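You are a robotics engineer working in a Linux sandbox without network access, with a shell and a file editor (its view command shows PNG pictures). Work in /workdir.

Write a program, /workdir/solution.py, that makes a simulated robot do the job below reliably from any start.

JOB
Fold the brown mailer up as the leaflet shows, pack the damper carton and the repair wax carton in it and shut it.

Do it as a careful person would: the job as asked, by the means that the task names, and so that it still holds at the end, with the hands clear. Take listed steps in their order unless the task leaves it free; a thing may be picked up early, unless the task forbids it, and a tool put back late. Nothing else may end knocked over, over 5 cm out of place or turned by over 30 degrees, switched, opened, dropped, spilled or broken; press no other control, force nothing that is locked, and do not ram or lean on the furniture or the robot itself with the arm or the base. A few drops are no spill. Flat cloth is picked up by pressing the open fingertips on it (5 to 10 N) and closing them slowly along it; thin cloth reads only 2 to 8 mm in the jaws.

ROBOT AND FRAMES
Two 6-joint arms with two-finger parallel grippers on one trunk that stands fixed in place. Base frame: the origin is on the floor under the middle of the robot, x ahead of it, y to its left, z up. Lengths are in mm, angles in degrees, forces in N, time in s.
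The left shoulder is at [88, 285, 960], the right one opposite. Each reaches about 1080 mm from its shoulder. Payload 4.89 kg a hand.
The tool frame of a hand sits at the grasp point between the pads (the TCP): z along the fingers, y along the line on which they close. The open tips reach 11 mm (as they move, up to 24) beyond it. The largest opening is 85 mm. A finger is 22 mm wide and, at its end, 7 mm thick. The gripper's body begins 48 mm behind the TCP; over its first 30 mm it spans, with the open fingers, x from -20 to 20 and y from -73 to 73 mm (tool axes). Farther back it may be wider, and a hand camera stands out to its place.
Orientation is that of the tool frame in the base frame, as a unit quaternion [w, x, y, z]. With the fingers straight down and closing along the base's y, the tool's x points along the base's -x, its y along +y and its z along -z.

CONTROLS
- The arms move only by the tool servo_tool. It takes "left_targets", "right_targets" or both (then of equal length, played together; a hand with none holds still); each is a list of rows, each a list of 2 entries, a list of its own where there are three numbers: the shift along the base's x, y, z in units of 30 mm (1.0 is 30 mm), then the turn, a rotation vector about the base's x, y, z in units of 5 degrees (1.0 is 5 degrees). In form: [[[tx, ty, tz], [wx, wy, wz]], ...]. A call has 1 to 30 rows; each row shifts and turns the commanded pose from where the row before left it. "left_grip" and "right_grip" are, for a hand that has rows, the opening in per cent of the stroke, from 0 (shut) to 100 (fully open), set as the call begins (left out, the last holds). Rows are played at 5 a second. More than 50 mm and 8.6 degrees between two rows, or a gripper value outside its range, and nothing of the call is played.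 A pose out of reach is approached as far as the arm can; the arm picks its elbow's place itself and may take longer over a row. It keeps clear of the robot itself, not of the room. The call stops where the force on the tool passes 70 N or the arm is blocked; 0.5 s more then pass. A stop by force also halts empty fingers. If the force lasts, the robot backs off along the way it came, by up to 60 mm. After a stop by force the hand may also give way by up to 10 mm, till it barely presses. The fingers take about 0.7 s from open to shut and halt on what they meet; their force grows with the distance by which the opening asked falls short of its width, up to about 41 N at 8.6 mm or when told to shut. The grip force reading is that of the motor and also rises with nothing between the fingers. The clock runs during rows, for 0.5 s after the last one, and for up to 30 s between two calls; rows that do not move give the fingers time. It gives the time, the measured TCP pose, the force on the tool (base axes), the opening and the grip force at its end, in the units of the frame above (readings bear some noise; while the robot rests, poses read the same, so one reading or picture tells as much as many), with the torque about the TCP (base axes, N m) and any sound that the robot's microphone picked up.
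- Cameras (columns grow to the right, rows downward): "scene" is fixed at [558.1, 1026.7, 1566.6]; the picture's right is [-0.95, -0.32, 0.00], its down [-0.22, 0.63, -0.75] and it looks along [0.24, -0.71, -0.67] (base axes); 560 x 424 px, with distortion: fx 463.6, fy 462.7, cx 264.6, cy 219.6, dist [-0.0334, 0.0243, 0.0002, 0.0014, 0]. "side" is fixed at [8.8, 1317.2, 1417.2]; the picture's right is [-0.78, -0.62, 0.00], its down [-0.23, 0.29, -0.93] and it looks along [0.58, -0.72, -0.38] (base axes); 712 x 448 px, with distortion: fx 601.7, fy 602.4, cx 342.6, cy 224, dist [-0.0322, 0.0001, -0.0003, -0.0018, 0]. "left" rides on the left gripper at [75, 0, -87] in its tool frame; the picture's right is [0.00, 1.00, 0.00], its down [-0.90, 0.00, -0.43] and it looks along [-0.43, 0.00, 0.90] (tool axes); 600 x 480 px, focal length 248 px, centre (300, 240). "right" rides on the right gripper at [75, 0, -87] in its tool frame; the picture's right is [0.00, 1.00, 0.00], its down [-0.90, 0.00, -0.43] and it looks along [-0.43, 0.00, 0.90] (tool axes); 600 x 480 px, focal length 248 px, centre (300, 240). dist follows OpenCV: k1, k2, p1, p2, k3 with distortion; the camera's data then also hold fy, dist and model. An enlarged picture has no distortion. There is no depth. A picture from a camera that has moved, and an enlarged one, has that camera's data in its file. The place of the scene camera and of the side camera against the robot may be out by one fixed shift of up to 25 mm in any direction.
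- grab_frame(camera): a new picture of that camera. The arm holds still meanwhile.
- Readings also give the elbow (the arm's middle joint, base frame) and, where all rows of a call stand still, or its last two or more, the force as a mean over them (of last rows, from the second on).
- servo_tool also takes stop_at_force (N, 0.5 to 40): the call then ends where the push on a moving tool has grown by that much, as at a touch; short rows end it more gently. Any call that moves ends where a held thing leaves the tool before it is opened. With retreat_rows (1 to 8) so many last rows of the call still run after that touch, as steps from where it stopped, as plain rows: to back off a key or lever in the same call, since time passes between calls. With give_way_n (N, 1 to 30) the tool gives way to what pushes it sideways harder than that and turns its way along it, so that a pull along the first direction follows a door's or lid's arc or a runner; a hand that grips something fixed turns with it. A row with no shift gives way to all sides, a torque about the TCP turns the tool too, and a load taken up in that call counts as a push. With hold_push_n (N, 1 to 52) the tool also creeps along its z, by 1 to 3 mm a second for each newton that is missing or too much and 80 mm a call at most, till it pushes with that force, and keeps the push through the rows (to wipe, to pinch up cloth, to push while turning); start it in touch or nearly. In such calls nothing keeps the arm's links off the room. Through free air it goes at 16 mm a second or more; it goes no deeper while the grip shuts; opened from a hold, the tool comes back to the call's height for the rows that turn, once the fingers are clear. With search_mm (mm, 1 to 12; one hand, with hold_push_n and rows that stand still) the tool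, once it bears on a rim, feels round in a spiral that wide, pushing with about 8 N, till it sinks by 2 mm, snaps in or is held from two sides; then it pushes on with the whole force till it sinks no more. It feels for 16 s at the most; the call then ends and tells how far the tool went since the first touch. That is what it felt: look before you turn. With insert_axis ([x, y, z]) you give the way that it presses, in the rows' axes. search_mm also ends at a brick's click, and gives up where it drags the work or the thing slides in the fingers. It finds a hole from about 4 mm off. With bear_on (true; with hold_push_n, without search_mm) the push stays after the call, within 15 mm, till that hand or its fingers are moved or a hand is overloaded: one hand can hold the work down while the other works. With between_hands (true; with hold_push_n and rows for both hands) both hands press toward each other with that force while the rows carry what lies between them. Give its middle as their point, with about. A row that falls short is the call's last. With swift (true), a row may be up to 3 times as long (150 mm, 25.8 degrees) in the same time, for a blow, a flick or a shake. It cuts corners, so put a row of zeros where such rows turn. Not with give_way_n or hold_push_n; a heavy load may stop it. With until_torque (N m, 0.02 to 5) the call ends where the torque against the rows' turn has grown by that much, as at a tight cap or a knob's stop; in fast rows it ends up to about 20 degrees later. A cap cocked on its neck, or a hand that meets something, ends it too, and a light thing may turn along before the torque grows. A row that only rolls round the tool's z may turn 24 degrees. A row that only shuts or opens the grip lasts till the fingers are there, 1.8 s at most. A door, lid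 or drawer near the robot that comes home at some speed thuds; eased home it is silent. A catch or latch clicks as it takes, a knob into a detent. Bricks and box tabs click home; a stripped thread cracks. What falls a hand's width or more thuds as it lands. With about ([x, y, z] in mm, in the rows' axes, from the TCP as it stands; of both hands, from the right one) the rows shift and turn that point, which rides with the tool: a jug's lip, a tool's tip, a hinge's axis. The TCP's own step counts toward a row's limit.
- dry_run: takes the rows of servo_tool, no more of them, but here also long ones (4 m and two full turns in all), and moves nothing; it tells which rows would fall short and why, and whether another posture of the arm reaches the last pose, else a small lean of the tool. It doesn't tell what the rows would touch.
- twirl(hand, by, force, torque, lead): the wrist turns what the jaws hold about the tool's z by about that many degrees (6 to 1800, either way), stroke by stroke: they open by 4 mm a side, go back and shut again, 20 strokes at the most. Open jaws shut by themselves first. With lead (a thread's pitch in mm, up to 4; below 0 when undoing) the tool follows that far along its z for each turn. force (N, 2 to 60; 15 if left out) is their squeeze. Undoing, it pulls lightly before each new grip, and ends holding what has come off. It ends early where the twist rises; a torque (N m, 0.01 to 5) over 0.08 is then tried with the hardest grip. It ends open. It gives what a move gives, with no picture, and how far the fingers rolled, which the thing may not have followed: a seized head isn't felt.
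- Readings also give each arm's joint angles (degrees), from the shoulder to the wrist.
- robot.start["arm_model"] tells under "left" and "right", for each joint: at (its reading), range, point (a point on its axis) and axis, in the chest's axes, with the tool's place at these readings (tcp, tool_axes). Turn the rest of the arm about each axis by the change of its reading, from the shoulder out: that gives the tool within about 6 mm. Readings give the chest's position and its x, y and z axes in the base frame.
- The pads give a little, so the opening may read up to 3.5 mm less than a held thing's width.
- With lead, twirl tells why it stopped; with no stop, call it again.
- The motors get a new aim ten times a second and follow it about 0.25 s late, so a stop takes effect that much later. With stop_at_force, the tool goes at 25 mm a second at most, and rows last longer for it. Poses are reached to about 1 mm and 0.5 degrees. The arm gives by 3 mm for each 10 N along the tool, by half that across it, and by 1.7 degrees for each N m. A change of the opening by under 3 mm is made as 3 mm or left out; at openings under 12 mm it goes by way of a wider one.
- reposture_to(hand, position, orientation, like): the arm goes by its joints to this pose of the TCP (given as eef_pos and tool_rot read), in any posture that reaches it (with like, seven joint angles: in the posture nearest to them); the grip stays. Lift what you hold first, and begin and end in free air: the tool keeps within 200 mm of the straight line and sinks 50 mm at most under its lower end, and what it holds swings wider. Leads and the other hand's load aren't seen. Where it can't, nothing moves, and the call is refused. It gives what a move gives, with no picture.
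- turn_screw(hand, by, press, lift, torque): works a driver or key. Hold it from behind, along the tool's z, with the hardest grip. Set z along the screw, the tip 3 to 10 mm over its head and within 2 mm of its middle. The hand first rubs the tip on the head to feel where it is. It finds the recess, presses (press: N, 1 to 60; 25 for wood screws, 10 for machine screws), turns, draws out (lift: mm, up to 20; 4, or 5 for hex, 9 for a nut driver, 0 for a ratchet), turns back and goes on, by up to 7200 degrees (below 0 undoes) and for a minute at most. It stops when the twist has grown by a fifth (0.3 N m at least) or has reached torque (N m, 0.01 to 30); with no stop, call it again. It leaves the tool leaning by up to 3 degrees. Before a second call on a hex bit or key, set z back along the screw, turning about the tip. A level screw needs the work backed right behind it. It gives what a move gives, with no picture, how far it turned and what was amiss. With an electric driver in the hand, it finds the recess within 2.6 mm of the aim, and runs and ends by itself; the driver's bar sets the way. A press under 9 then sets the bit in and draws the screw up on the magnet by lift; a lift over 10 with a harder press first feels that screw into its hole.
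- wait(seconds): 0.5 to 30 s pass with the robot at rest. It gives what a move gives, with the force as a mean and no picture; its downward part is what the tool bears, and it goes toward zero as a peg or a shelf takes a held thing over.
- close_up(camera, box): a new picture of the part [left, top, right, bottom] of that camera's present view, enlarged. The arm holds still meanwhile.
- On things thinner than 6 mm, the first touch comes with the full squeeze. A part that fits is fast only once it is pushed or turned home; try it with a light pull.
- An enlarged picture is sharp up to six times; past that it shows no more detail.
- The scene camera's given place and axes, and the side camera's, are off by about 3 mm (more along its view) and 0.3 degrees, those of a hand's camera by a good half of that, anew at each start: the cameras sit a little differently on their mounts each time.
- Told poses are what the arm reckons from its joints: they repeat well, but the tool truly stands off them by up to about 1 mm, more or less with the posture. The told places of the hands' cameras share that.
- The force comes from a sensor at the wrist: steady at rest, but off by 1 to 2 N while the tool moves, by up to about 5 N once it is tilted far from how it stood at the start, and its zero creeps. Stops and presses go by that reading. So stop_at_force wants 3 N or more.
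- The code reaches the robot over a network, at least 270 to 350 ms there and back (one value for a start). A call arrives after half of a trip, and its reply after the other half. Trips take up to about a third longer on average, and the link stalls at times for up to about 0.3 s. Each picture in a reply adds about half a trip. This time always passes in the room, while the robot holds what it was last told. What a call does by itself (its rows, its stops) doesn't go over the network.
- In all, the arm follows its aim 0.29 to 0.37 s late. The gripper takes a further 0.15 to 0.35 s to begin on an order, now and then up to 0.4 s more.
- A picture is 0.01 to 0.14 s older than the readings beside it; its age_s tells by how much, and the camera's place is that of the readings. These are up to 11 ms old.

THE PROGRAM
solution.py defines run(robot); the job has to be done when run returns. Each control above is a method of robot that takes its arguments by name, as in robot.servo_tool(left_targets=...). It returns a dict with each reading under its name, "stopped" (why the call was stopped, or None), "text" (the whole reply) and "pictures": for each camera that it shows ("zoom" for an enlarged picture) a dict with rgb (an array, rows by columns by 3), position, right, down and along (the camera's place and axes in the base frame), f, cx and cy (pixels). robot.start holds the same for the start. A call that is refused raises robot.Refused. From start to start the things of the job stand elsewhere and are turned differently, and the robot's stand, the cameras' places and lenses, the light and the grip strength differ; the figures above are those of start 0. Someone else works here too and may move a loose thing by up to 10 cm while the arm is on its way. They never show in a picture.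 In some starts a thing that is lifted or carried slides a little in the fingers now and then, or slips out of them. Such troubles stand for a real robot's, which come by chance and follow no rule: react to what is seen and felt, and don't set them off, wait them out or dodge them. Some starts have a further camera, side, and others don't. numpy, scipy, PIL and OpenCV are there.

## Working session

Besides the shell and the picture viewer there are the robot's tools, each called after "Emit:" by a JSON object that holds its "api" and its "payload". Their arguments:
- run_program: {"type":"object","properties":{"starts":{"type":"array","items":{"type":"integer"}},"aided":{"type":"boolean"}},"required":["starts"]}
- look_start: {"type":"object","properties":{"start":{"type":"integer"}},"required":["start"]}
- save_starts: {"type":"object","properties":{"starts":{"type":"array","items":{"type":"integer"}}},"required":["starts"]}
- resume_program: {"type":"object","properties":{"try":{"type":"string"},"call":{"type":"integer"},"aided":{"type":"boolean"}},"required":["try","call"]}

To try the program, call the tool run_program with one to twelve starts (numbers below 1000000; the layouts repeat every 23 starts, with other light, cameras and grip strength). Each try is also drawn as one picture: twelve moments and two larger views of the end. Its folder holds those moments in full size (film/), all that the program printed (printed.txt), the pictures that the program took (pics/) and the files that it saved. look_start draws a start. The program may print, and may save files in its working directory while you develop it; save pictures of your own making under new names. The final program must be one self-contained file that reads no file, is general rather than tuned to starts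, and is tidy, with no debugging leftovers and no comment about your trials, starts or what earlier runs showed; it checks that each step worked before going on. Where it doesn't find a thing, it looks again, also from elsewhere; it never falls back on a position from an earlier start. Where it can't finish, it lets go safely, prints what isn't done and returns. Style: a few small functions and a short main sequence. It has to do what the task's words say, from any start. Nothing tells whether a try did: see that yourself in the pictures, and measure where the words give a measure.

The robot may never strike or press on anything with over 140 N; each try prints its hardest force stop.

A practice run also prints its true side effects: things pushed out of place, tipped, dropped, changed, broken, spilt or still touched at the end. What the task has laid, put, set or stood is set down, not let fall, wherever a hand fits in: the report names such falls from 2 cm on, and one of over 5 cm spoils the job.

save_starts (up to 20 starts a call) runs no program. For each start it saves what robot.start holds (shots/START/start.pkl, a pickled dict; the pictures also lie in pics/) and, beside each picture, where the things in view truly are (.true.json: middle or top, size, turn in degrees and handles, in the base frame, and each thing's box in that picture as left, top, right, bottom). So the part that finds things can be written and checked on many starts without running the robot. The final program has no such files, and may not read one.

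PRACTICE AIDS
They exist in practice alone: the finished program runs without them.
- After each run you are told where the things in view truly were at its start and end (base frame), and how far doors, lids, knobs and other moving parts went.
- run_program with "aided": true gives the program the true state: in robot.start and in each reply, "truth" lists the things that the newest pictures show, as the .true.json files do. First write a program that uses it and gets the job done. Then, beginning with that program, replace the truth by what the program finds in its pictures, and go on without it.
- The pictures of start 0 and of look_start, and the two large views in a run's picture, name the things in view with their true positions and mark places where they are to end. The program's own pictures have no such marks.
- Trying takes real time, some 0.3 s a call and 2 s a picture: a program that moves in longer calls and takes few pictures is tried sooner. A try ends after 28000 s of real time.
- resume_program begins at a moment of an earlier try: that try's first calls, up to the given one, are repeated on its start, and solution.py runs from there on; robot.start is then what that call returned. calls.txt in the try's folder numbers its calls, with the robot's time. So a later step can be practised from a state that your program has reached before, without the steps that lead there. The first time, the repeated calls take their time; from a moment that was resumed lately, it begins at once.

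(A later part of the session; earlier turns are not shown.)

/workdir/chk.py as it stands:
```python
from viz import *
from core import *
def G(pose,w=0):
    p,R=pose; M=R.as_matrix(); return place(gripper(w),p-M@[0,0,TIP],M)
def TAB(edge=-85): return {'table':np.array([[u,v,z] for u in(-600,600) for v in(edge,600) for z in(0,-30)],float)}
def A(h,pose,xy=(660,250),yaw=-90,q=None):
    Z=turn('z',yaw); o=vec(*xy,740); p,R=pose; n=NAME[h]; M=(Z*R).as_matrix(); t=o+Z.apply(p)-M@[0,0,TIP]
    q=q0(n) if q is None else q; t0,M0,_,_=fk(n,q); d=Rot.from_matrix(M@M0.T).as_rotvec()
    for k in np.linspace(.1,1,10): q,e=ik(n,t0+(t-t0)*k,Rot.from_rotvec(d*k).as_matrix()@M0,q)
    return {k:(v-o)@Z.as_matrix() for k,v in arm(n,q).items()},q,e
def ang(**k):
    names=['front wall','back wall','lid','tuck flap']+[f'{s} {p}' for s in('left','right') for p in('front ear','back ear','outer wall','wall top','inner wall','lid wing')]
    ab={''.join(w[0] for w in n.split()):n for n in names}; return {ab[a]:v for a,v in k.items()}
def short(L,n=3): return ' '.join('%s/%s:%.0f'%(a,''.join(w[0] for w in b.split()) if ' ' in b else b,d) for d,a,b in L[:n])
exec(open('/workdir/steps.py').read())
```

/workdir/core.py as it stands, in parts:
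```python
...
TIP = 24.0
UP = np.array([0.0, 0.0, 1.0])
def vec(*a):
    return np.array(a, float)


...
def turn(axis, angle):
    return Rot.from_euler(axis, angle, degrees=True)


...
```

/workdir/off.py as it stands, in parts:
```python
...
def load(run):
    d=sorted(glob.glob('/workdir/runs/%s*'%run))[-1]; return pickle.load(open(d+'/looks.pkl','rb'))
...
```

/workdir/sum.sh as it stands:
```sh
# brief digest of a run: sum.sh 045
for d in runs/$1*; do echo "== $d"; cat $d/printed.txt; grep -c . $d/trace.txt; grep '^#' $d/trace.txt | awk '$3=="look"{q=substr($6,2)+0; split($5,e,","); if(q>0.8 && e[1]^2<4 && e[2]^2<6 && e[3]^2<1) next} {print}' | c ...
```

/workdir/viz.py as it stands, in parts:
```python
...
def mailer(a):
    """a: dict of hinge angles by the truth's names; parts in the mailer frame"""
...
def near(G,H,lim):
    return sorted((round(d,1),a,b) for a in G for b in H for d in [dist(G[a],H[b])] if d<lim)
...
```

```bash
cd /workdir; ./sum.sh 045 | grep -v "^A snag" | head -70
```

```text
== runs/045_start17
370
# 15 survey edge 627.7 err -0.8,-0.4,0.2 q0.00 
# place [678. 200. -90.] 0
# place [718. 255. -90.] 10
# place [718. 150. -90.] 0
# packed damper None
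# 222 damper [890. -60.  68.] err -0.3,-0.0,0.8 y0.1 t0
# packed damper (array([-46., -23.,   3.]), array([49., 26., 22.]))
# packed damper (array([-46.,   6.,   4.]), array([49., 55., 23.]))
# packed repair None
# 254 repair [964. -90.  68.] err -0.1,-0.5,1.8 y-0.1 t0
# packed repair (array([-52., -36.,   7.]), array([53., -0., 24.]))
253 find_carton R(68,-14,272)F-1,-1,0 M=-242,-240,1y1t0 !right hand out of reach, approached as far as the arm can: row 4 (row 4: joint 3 at its end (1 is at the shoulder); short by 12.0 mm and 0.0 degrees)
== runs/045_start19
317
# 15 survey edge 628.8 err -1.3,0.1,0.2 q0.00 
# place [679. 200. -90.] 0
# 58 look err -2.1,0.1,-0.4 q0.84 fw85(+8) bw95 l-12 lfe-12(-15) lbe-42 rfe-12(-6) rbe-44
# place [719. 190. -90.] 0
# place [719. 150. -90.] 0
# packed damper None
# 174 damper [ 949. -239.   82.] err 1.9,0.9,-6.4 y0.3 t0
# packed damper (array([-43., -24.,   6.]), array([53., 26., 25.]))
# 199 look err -1.2,1.2,0.4 q0.80 fw89 bw89 l-11 lfe90(-7) lbe90(-3) low90(+3) lwt82 liw97 rfe90(-7) rbe90 row90 rwt81 riw98
# packed damper (array([-43.,   6.,   4.]), array([53., 54., 23.]))
# packed repair None
# 206 repair [ 869. -226.   82.] err 2.5,2.7,-9.5 y0.4 t0
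# packed repair (array([-53., -34.,   5.]), array([52.,  2., 22.]))
== runs/045_start22
The mailer is not folded, packed and shut: could not pack the repair wax carton
358
# 15 survey edge 578.2 err 0.4,-1.3,0.1 q0.00 
# place [628. 190. -90.] 30
# place [668. 280. -90.] 13
# place [668. 175. -90.] 6
# packed damper None
# 182 damper [ 775. -100.    2.] err -0.9,1.4,-2.7 y-1.3 t0
# packed damper (array([-45., -23.,   3.]), array([50., 26., 22.]))
# packed damper (array([-45.,   7.,   4.]), array([50., 55., 23.]))
# 210 look err -0.3,0.1,0.0 q0.80 fw89 bw89 l-12 lfe90(-8) lbe90(-5) low90 lwt81 liw98 rfe90(-7) rbe90 row90 rwt81 riw98
# packed repair None
# 214 repair [771. -19.   2.] err -0.6,1.5,-7.1 y-0.6 t0
# 229 look err 0.9,0.3,-0.2 q0.55 fw89 bw90 l-10 lfe90(-8) lbe90(-5) low90 lwt81 liw98 rfe90(-7) rbe90 row90 rwt81 riw98
# packed repair None
# 233 repair [645. 193.  99.] err -3.3,14.9,-24.4 y-1.2 t40
# packed repair None
# 242 repair [653. 177. 105.] err 4.6,-1.1,-41.7 y5.4 t40
# packed repair None
# 253 repair [644. 193.  98.] err -3.6,15.1,-25.2 y-2.1 t40
# packed repair None
# 264 repair [645. 193.  98.] err -3.3,15.1,-24.6 y-1.7 t40
# packed repair None
# 273 repair [652. 177. 106.] err 4.2,-1.1,-42.2 y6.3 t40
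# packed repair None
# 284 repair [644. 193.  98.] err -3.6,15.0,-24.9 y-1.8 t40
# packed repair None
# 293 repair [653. 177. 106.] err 4.7,-0.6,-43.4 y6.4 t40
# packed repair None
# 304 repair [645. 193.  99.] err -3.3,14.0,-24.6 y-1.4 t40
```

```bash
cd /workdir; awk '($1>=213 && $1<=230)' runs/045_start22/trace.txt | sed 's/ L([-0-9,]*)w[0-9]*F[-0-9,]*//' | cut -c1-200; echo; grep -v '^#' runs/045_start17/trace.txt | awk '{print $2}' | uniq | tr '\n' ' ' | sed 's/ look / | /g' | cut -c1-2500; grep '^# [0-9]* look' runs/045_start17/trace.txt | cut -c1-150 | head -14
```

```text
213 find_carton R(47,28,274) M=-192,-102,1y1t0
214 find_carton 
215 pick R(0,0,56)w60 dam:71,-219,12 y256 t0 bw=90 l=-10 M=97,-241,1y75t0
216 pick 
217 pick R(0,0,10)w60 M=99,-243,1y74t0
218 pick R(-1,0,14)w36F-1,-1,6 rep:1,0,20 y180 t0 
219 pick R(0,0,59)w36 rep:1,0,66 y180 t1 
220 put_in R(175,-26,61)w36 rep:175,-25,68 y180 t16 M=-43,-6,1y-14t0
221 put_in R(0,-19,71)w36 rep:0,-18,78 y180 t16 
222 put_in R(0,-18,54)w36 rep:-1,-17,61 y180 t25 
223 back_off R(0,-17,49)w36 rep:-1,-17,57 y180 t26 
224 back_off R(0,-17,49)w46 rep:-3,-22,43 y189 t40 
225 back_off L(-195,-14,292)w70 
226 back_off R(0,-18,200)w46 
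227 look R(195,-17,286)w46F-2,1,0 M=-43,-6,1y-13t0
228 look 
229 look 
230 find_carton R(47,27,274)w46 M=-43,12,1y-13t0

survey shift_blank slide_blank | fold_back_wa hold fold_back_wa crease fold_back_wa | fold_back_wa hold fold_back_wa crease fold_back_wa | fold_front_w hold fold_front_w crease fold_front_w | pinch_front_ carry fold_ear let_go | pinch_front_ carry fold_ear let_go | pinch_front_ carry right_back_w lift_side let_go | pinch_front_ carry stand_side roll_side let_go | pinch_front_ carry lift_side let_go | pinch_front_ carry stand_side roll_side let_go | pinch_front_ carry stand_side roll_side let_go | pinch_front_ carry let_go | find_carton pick put_in | steady push_back withdraw | find_carton pick put_in | steady twist_wing fold_wing withdraw | steady twist_wing fold_wing withdraw | steady fold_flap withdraw | steady shut_lid withdraw | 
# 25 look err -1.0,0.0,0.1 q0.95 
# 44 look err -1.0,-0.0,0.2 q0.95 
# 63 look err -1.0,0.3,-0.0 q0.89 bw96 l-11 lbe-41 rbe-44
# 77 look err -1.2,-0.2,-0.1 q0.86 fw86 bw95 l-11 lfe-21 lbe-41 rfe-21 rbe-44
# 94 look err -0.9,0.2,0.3 q0.96 fw87 bw82 l-12 lfe-21 lbe-39(-4) rfe81 rbe86(+4)
# 111 look err -0.8,0.1,0.3 q0.91 fw87 bw79 l-12 lfe81 lbe84 rfe81 rbe86(+4)
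# 130 look err -0.7,0.4,0.5 q0.93 fw87 bw89 l-10 lfe82 lbe84 low39 rfe81 rbe85(+4)
# 150 look err -0.9,0.7,0.2 q0.92 fw88 bw88 l-11 lfe90(-8) lbe90(-5) low90 lwt81 liw98 rfe81 rbe85(+4)
# 166 look err -1.3,0.0,0.1 q0.91 fw88 bw88 l-11 lfe90(-8) lbe90(-5) low90 lwt81 liw98 rfe84 rbe86(+4) row42
# 186 look err -0.5,0.1,0.2 q0.88 fw88 bw88 l-11 lfe90(-8) lbe90(-5) low90 lwt81 liw98 rfe90(-7) rbe90 row90(+5) rwt70(+12) riw109(-11)
# 206 look err -0.5,0.7,0.1 q0.81 fw89 bw89 l-11 lfe90(-8) lbe90(-5) low90 lwt81 liw98 rfe90(-7) rbe90 row90 rwt81 riw98
# 215 look err -0.4,0.6,0.2 q0.86 fw89 bw89 l-11 lfe90(-8) lbe90(-5) low90 lwt81 liw98 rfe90(-7) rbe90 row90 rwt81 riw98
# 218 look err -0.5,0.5,0.2 q0.88 fw89 bw89 l-11 lfe90(-8) lbe90(-5) low90 lwt81 liw98 rfe90(-7) rbe90 row90 rwt81 riw98
# 235 look err -0.5,0.6,0.1 q0.87 fw89 bw89 l-11 lfe90(-8) lbe90(-5) low90 lwt81 liw98 rfe90(-7) rbe90 row90 rwt81 riw98
```

View /workdir/runs/045_start22/film.png

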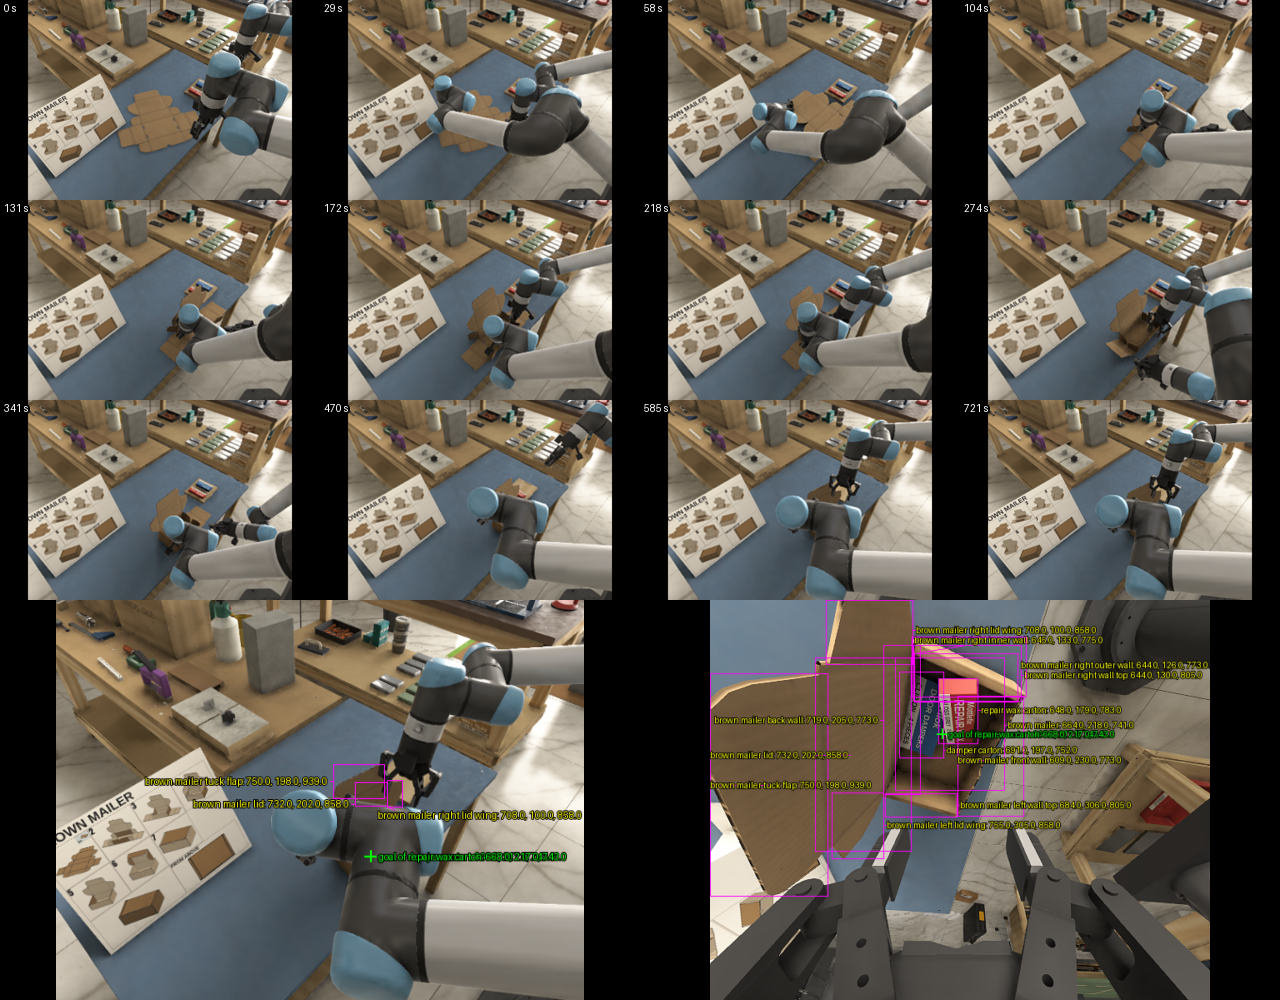

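```bash
cd /workdir; cat > /tmp/a.py <<'E'
import json,glob,numpy as np
FAR={2,10,11,12,13,15,17,18,19}
for s in range(23):
    T={}
    for f in glob.glob(f'/workdir/shots/{s}/pics/*.true.json'):
        d=json.load(open(f)); 
        for t in (d['things'] if 'things' in d else next(v for v in d.values() if isinstance(v,list))): T[t['name']]=t
    g=lambda n:(T[n].get('centre') or T[n].get('middle'))[:2]+[T[n].get('yaw')] if n in T else None
    print(s,'F' if s in FAR else ' ',[g(n) for n in('brown mailer','damper carton','repair wax carton')])
E
python3 /tmp/a.py | tr -d '[]' | sed 's/\.0//g'; grep -n "^def " viz.py chk.py | cut -c1-150
```

```text
0   696, 297, -98, 871, -158, 136, 816, -216, 136
1   758, 210, -114, 665, -166, -60, 734, -126, -60
2 F 752, 47, -77, 800, -305, 87, 720, -300, 87
3   700, 196, -80, 794, -120, -151, 833, -190, -151
4   678, 264, -86, 870, -144, 158, 840, -218, 158
5   726, 61, -61, 783, -276, 121, 714, -317, 121
6   757, 228, -123, 752, -182, 114, 679, -214, 114
7   775, 204, -126, 780, -50, 143, 732, -114, 143
8   723, 146, -103, 864, -259, 7, 854, -179, 7
9   709, 235, -90, 816, -109, 84, 737, -101, 84
10 F 759, 68, -76, 779, -310, 54, 714, -263, 54
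11 F 787, 192, -72, 763, -160, -80, 841, -145, -80
12 F 732, 288, -94, 756, -120, -32, 798, -52, -32
13 F 729, 207, -86, 871, -185, 66, 798, -152, 66
14   751, 13, -69, 786, -311, -176, 792, -391, -176
15 F 769, 134, -64, 803, -259, -17, 826, -182, -17
16   749, 210, -93, 713, -159, -51, 775, -108, -51
17 F 780, 240, -107, 890, -60, -112, 964, -90, -112
18 F 750, 272, -127, 896, -110, 128, 833, -159, 128
19 F 776, 98, -117, 947, -240, 82, 868, -229, 82
20   774, 100, -137, 745, -256, 134, 687, -311, 134
21   780, 290, -105, 816, -165, -5, 824, -85, -5
22   765, 313, -118, 776, -101, 3, 771, -21, 3
viz.py:8:def fk(h,q):
viz.py:16:def q0(h): return np.array(AM[h]['at'])[J]
viz.py:17:def ik(h,p,R,q):
viz.py:25:def cyl(a,b,r,n=12):
viz.py:29:def arm(h,q):
viz.py:33:def tipz(w): return np.sqrt(57.5**2-(w/2-5.7)**2)-33
viz.py:34:def prism(yz,hx): return np.array([[s*hx,y,z] for y,z in yz for s in(-1,1)],float)
viz.py:35:def gripper(w):
viz.py:49:def place(g,p,R): return {k:v@R.T+p for k,v in g.items()}
viz.py:52:def mailer(a):
viz.py:73:def dist(A,B):
viz.py:78:def near(G,H,lim):
viz.py:80:def draw(groups,az,el,centre,span,size=(500,420)):
viz.py:98:def label(im,t): cv2.putText(im,str(t),(4,16),0,.5,(0,0,200),1,cv2.LINE_AA); return im
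viz.py:99:def sheet(ims,nc,f='m.png'):
chk.py:3:def G(pose,w=0):
chk.py:5:def TAB(edge=-85): return {'table':np.array([[u,v,z] for u in(-600,600) for v in(edge,600) for z in(0,-30)],float)}
chk.py:6:def A(h,pose,xy=(660,250),yaw=-90,q=None):
chk.py:11:def ang(**k):
chk.py:14:def short(L,n=3): return ' '.join('%s/%s:%.0f'%(a,''.join(w[0] for w in b.split()) if ' ' in b else b,d) for d,a,b in L[:n])
```

```bash
cd /workdir; awk '($1>=26 && $1<=36)||($1>=45 && $1<=53)||($1>=171 && $1<=183)' runs/045_start17/trace.txt | cut -c1-170
```

```text
26 fold_back_wa L(-104,245,10) R(20,-73,0)w85 M=1,0,2y-1t0
27 fold_back_wa R(20,-73,-16)w85F0,0,4 fw=-4 bw=-1 M=1,-3,18y-1t16
28 fold_back_wa L(-58,245,10) R(20,-73,-16)w85F0,0,4 
29 fold_back_wa R(20,-74,20)w85 fw=-1 bw=0 M=5,1,7y-3t5
30 hold R(21,-12,16)w65 M=5,1,7y-4t5
31 hold R(21,-12,10)w65 M=7,-1,2y-5t0
32 hold R(20,-12,9)w67F3,-2,28 fw=0 M=7,-1,1y-5t0
33 fold_back_wa L(-48,-11,86) R(20,-12,9)w67F3,-1,28 
34 crease L(-32,22,45) R(20,-12,9)w67F1,-1,28 
35 crease L(-32,1,3)F3,9,22 R(20,-12,9)w67F2,-1,27 
36 crease L(-32,1,3)F3,9,22 R(20,-12,9)w67F2,-1,27 
45 fold_back_wa L(-103,244,11) R(20,-74,0)w85 M=1,0,2y-0t0
46 fold_back_wa R(20,-74,-17)w85F0,0,3 fw=-3 M=2,-4,18y-0t17
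47 fold_back_wa L(-58,245,11) R(20,-74,-17)w85F0,0,3 M=2,-4,17y-0t17
48 fold_back_wa R(20,-73,20)w85 fw=-1 M=2,-2,8y-1t7
49 hold R(20,-12,16)w65 M=3,-3,8y-1t6
50 hold R(20,-12,11)w65 fw=0 bw=3 l=3 M=3,-3,5y-2t3
51 hold L(-58,244,11)F-1,1,-2 R(20,-11,9)w66F1,0,28 bw=7 l=5 M=3,-2,1y-2t0
52 fold_back_wa L(-48,-12,86) R(21,-11,9)w66F3,2,28 bw=132 tf=1 l=6 M=4,-1,1y-2t0
53 crease L(-33,22,45)F-1,2,3 R(21,-11,9)w66F3,2,28 lbe=-4 bw=137 rbe=-4 l=2
171 stand_side R(160,-90,16) M=1,0,2y0t0
172 stand_side R(103,-5,107)F-1,-2,-1 rfe=89 row=87 rwt=3 riw=3 rbe=89
173 roll_side R(83,-5,25)w27F1,-1,3 rfe=90 row=90 rwt=99 riw=57 rbe=90
174 roll_side R(85,-5,24)w23F-2,-1,2 rfe=89 row=89 rwt=96 riw=66 rbe=89 M=1,0,1y0t0
175 roll_side L(-31,-58,28)w3F3,1,1 R(86,-6,24)w21F-3,0,4 rwt=90 riw=74 M=2,0,2y0t0
176 roll_side L(-31,-58,28)w3F4,1,0 R(88,-6,25)w18F-4,-1,5 rwt=81 riw=88 M=2,0,1y0t0
177 roll_side R(88,-6,25)w30 rfe=90 row=90 rwt=70 riw=109 rbe=90 M=1,0,2y0t0
178 roll_side R(90,-5,84)w30 
179 roll_side R(88,-1,78) 
180 roll_side R(86,0,69)F-4,0,10 
181 roll_side R(128,-30,141) 
182 let_go L(-32,-57,28)w40 M=1,0,1y0t0
183 let_go L(-141,-68,137)w40 
```

```bash
cd /workdir; for d in runs/044_start7 runs/045_start17 runs/045_start19 runs/045_start22; do echo $d; grep " roll_side" $d/trace.txt | sed 's/ [lr][fb]e=[-0-9]*//g; s/ [fb]w=[-0-9]*//g; s/ [lr]ow=[0-9]*//; s/ roll_side//; s/ [LR]([-0-9,]*)w3\(F[-0-9,]*\)\?\( \|$\)/ /; s/ M=[^ ]*//; s/ !.*click.*/ CLICK/' | awk '{ $1=""; printf "%s;", $0; if(NR%9==0) print ""}' | cut -c1-420; done
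```

```text
runs/044_start7
 L(-82,-6,25)w26F2,0,2 lwt=99 liw=58; L(-85,-6,24)w23F4,-2,3 lwt=96 liw=66; L(-87,-6,24)w18F5,-2,6 lwt=80 liw=89; L(-90,-5,25)w9F0,-1,7 lwt=71 liw=109; L(-90,-5,25)w30 lwt=77 liw=102; L(-89,-5,84)w30; L(-88,0,78); L(-88,0,68)F2,-3,13 lwt=81 liw=98 CLICK; L(-128,-31,142);
 R(82,-4,24)w26F-1,0,2 riw=58 rwt=99; R(84,-4,24)w23F-3,-1,4 riw=68 rwt=94; R(87,-4,25)w19F-3,-1,6 riw=84 rwt=83; R(89,-4,25)w9F0,-1,7 riw=106 rwt=74; R(90,-4,25)w30 riw=102 rwt=77; R(89,-5,84)w30 rwt=78; R(88,0,78) riw=101; R(88,0,68)F0,-3,11 riw=99 rwt=80 CLICK; R(129,-29,142) rwt=81;
runs/045_start17
 L(-82,-5,24)w26F2,1,2 lwt=99 liw=59; L(-84,-5,24)w23F4,-1,5 lwt=95 liw=68; L(-87,-5,25)w18F4,-1,6 lwt=79 liw=91; L(-90,-5,24)w9F2,0,6 lwt=74 liw=106; L(-90,-5,24)w30 lwt=77 liw=102; L(-90,-5,84)w30 lwt=78 l=-11; L(-88,0,78) liw=101; L(-88,0,68)F1,-2,13 lwt=81 liw=98 CLICK; L(-128,-30,142);
 R(83,-5,25)w27F1,-1,3 rwt=99 riw=57; R(85,-5,24)w23F-2,-1,2 rwt=96 riw=66; R(86,-6,24)w21F-3,0,4 rwt=90 riw=74; R(88,-6,25)w18F-4,-1,5 rwt=81 riw=88; R(88,-6,25)w30 rwt=70 riw=109; R(90,-5,84)w30; R(88,-1,78); R(86,0,69)F-4,0,10; R(128,-30,141);
 R(82,-5,24)w26; R(86,-5,22)w18; R(88,-5,22)w13; R(90,-4,22)w9 rwt=73; R(90,-4,22)w30 rwt=75 riw=104; R(90,-5,84)w30; R(88,0,78) rwt=76; R(87,0,68)F0,-2,11 rwt=81 riw=98 CLICK; R(128,-30,142);
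runs/045_start19
 L(-82,-6,23)w26 lwt=99 liw=60; L(-85,-6,24)w22F3,-1,5 lwt=89 liw=76; L(-88,-6,25)w16F3,1,6 lwt=74 liw=98; L(-90,-5,24)w9F0,-2,8 lwt=72 liw=108; L(-90,-5,24)w30 lwt=76 liw=103; L(-90,-6,83)w30; L(-88,0,78) lwt=77 liw=102; L(-88,-1,68)F2,-1,17 lwt=82 liw=97 CLICK; L(-128,-31,141);
 R(83,-5,25)w27F1,1,5 riw=57 rwt=99; R(85,-5,25)w22F-1,0,6 riw=69 rwt=93; R(88,-6,26)w17F0,-1,8 riw=94 rwt=76; R(90,-5,26)w9F2,1,8 riw=106 rwt=74; R(91,-5,26)w30 riw=103 rwt=76; R(90,-6,84)w30 riw=102 rwt=77; R(88,0,78); R(86,0,67)F-3,0,10 riw=98 rwt=81 CLICK; R(128,-30,141);
runs/045_start22
 L(-83,-5,24)w26F1,0,2 lwt=99 liw=59; L(-86,-6,24)w21F3,-1,6 lwt=90 liw=74; L(-88,-5,25)w16F2,-2,7 lwt=75 liw=96; L(-91,-5,25)w10F1,0,7 lwt=73 liw=107; L(-91,-5,25)w30 lwt=76 liw=103; L(-91,-5,84)w30; L(-88,0,79) lwt=77 liw=102; L(-88,0,67)F0,-2,11 lwt=81 liw=98 CLICK; L(-127,-30,142);
 R(83,-6,25)w26F0,0,4 riw=58 rwt=99; R(85,-6,25)w22F2,-1,6 riw=72 rwt=92; R(87,-6,25)w18F-1,1,7 riw=87 rwt=81; R(90,-5,26)w9F3,1,9 riw=106 rwt=74; R(91,-5,26)w30 riw=103 rwt=76; R(90,-6,84)w30 riw=102 rwt=77; R(88,0,78)F0,0,2; R(87,0,68)F0,-1,11 riw=98 rwt=81 CLICK; R(128,-30,142);
```

```bash
cd /workdir; cat chk.py; sed -n 33,50p viz.py; python3 - <<'E'
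import pickle
L=pickle.load(open('runs/045_start22/log.pkl','rb'))
for n,tag,rd,T in L:
    if 212<=n<=217: print(n,tag,rd['time'],rd['right_eef_pos'],rd['right_tool_rot'],rd['right_force'],T['brown mailer']['centre'],T['brown mailer']['yaw'])
E
```

```text
from viz import *
from core import *
def G(pose,w=0):
    p,R=pose; M=R.as_matrix(); return place(gripper(w),p-M@[0,0,TIP],M)
def TAB(edge=-85): return {'table':np.array([[u,v,z] for u in(-600,600) for v in(edge,600) for z in(0,-30)],float)}
def A(h,pose,xy=(660,250),yaw=-90,q=None):
    Z=turn('z',yaw); o=vec(*xy,740); p,R=pose; n=NAME[h]; M=(Z*R).as_matrix(); t=o+Z.apply(p)-M@[0,0,TIP]
    q=q0(n) if q is None else q; t0,M0,_,_=fk(n,q); d=Rot.from_matrix(M@M0.T).as_rotvec()
    for k in np.linspace(.1,1,10): q,e=ik(n,t0+(t-t0)*k,Rot.from_rotvec(d*k).as_matrix()@M0,q)
    return {k:(v-o)@Z.as_matrix() for k,v in arm(n,q).items()},q,e
def ang(**k):
    names=['front wall','back wall','lid','tuck flap']+[f'{s} {p}' for s in('left','right') for p in('front ear','back ear','outer wall','wall top','inner wall','lid wing')]
    ab={''.join(w[0] for w in n.split()):n for n in names}; return {ab[a]:v for a,v in k.items()}
def short(L,n=3): return ' '.join('%s/%s:%.0f'%(a,''.join(w[0] for w in b.split()) if ' ' in b else b,d) for d,a,b in L[:n])
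exec(open('/workdir/steps.py').read())
def tipz(w): return np.sqrt(57.5**2-(w/2-5.7)**2)-33
def prism(yz,hx): return np.array([[s*hx,y,z] for y,z in yz for s in(-1,1)],float)
def gripper(w):
    T=tipz(w); g={}; a=w/2; k=1-w/85; dy,dz=62-6.5*k,-87.6+23.8*k
    for s,n in((1,'+'),(-1,'-')):
        f=lambda L:[(s*y,z) for y,z in L]
        g['pad'+n]=prism(f([(a,T),(a+7.3,T),(a+7.3,T-37.5),(a,T-37.5)]),11)
        g['fol'+n]=prism(f([(a+7,T-6),(a+11,T-6),(a+13,T-9),(a+14,T-38),(a+14,T-50),(a+2,T-48),(a+2,T-37)]),7.5)
        g['lnk'+n]=prism(f([(a+13,T-41),(a+2,T-46),(8,-80),(19,-80)]),19.5)
        g['cpl'+n]=prism(f([(a+23,T-45),(a+30.5,T-48),(dy+6,dz),(dy,dz-7),(31,-90),(a+15,T-54)]),13.5)
    g['base']=cyl(np.array([0,0,-138.]),np.array([0,0,-85.]),39); g['palm']=prism([(-38,-90),(38,-90),(25,-60),(-25,-60)],19)
    c=np.array([75,0,-87.]); al=np.array([-.43,0,.9]); dn=np.array([-.9,0,-.43])
    g['cam']=np.array([c+al*i+dn*j+[0,k,0] for i in(0,-26) for j in(-13,13) for k in(-14,14)])
    g['blk']=np.array([[x,y,z] for x in(-38,-57) for y in(-14,14) for z in(-78,-112)],float)
    g['stalk']=cyl(np.array([35,0,-112.]),c-al*14,6,6)
    return g
def place(g,p,R): return {k:v@R.T+p for k,v in g.items()}
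EAR=[(0,2.5),(49,2.5),(52,6),(52,44.5),(27,58.5),(0,60.5)]
213 find_carton 507.3 [795.8, -67.9, 1037.0] [0.078, -0.004, 0.993, 0.083] [-0.1, 0.8, 0.1] [670.0, 175.0, 741.0] -89.0
215 pick 510.4 [765.2, -18.7, 819.6] [0.132, -0.026, 0.991, 0.002] [0.7, 0.3, 0.9] [664.0, 218.0, 741.0] -103.0
217 pick 513.8 [767.9, -20.6, 773.5] [0.132, -0.026, 0.991, 0.001] [0.5, 0.0, 0.9] [664.0, 218.0, 741.0] -103.0
```

```bash
cd /workdir; cat > /tmp/a.py <<'E'
import sys; sys.path.insert(0,'/workdir')
from chk import *
Z=turn('z',-89); o=vec(670,175,740)
def pose(p,q): R=Rot.from_quat(q[1:]+q[:1]); return Z.inv().apply(vec(*p)+R.apply(UP*TIP)-o),Z.inv()*R
A0=pose([795.8,-67.9,1037.0],[0.078,-0.004,0.993,0.083]); A1=pose([765.2,-18.7,819.6],[0.132,-0.026,0.991,0.002])
M=mailer(ang(fw=89,bw=89,l=-12,low=90,row=90,lwt=81,rwt=81,liw=98,riw=98,lfe=90,rfe=90,lbe=90,rbe=90))
for z in (160,130,100,80,56):
    p=A1[0]+[0,0,z-56]; print(z,np.round(p),short(near(G((p,A1[1]),60),M,40)))
for t in np.linspace(0,1,6):
    p=A0[0]*(1-t)+(A1[0]+[0,0,104])*t; print(t,np.round(p),short(near(G((p,A1[1]),60),M,40)))
E
python3 /tmp/a.py
```

```text
160 [195.  98. 160.] pad+/rlw:30 fol+/rlw:32
130 [195.  98. 130.] fol+/rlw:19 pad+/rlw:24 cpl+/rlw:30
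100 [195.  98. 100.] cpl+/rlw:3 fol+/rlw:17 lnk+/rlw:18
80 [195.  98.  80.] cpl+/rlw:0 fol+/rlw:17 lnk+/rlw:18
56 [195.  98.  56.] cpl+/rlw:0 fol+/rlw:18 lnk+/rlw:22
0.0 [241. 125. 274.] 
0.2 [232. 120. 251.] 
0.4 [223. 114. 228.] 
0.6000000000000001 [214. 109. 206.] 
0.8 [204. 104. 183.] 
1.0 [195.  98. 160.] pad+/rlw:30 fol+/rlw:32
```

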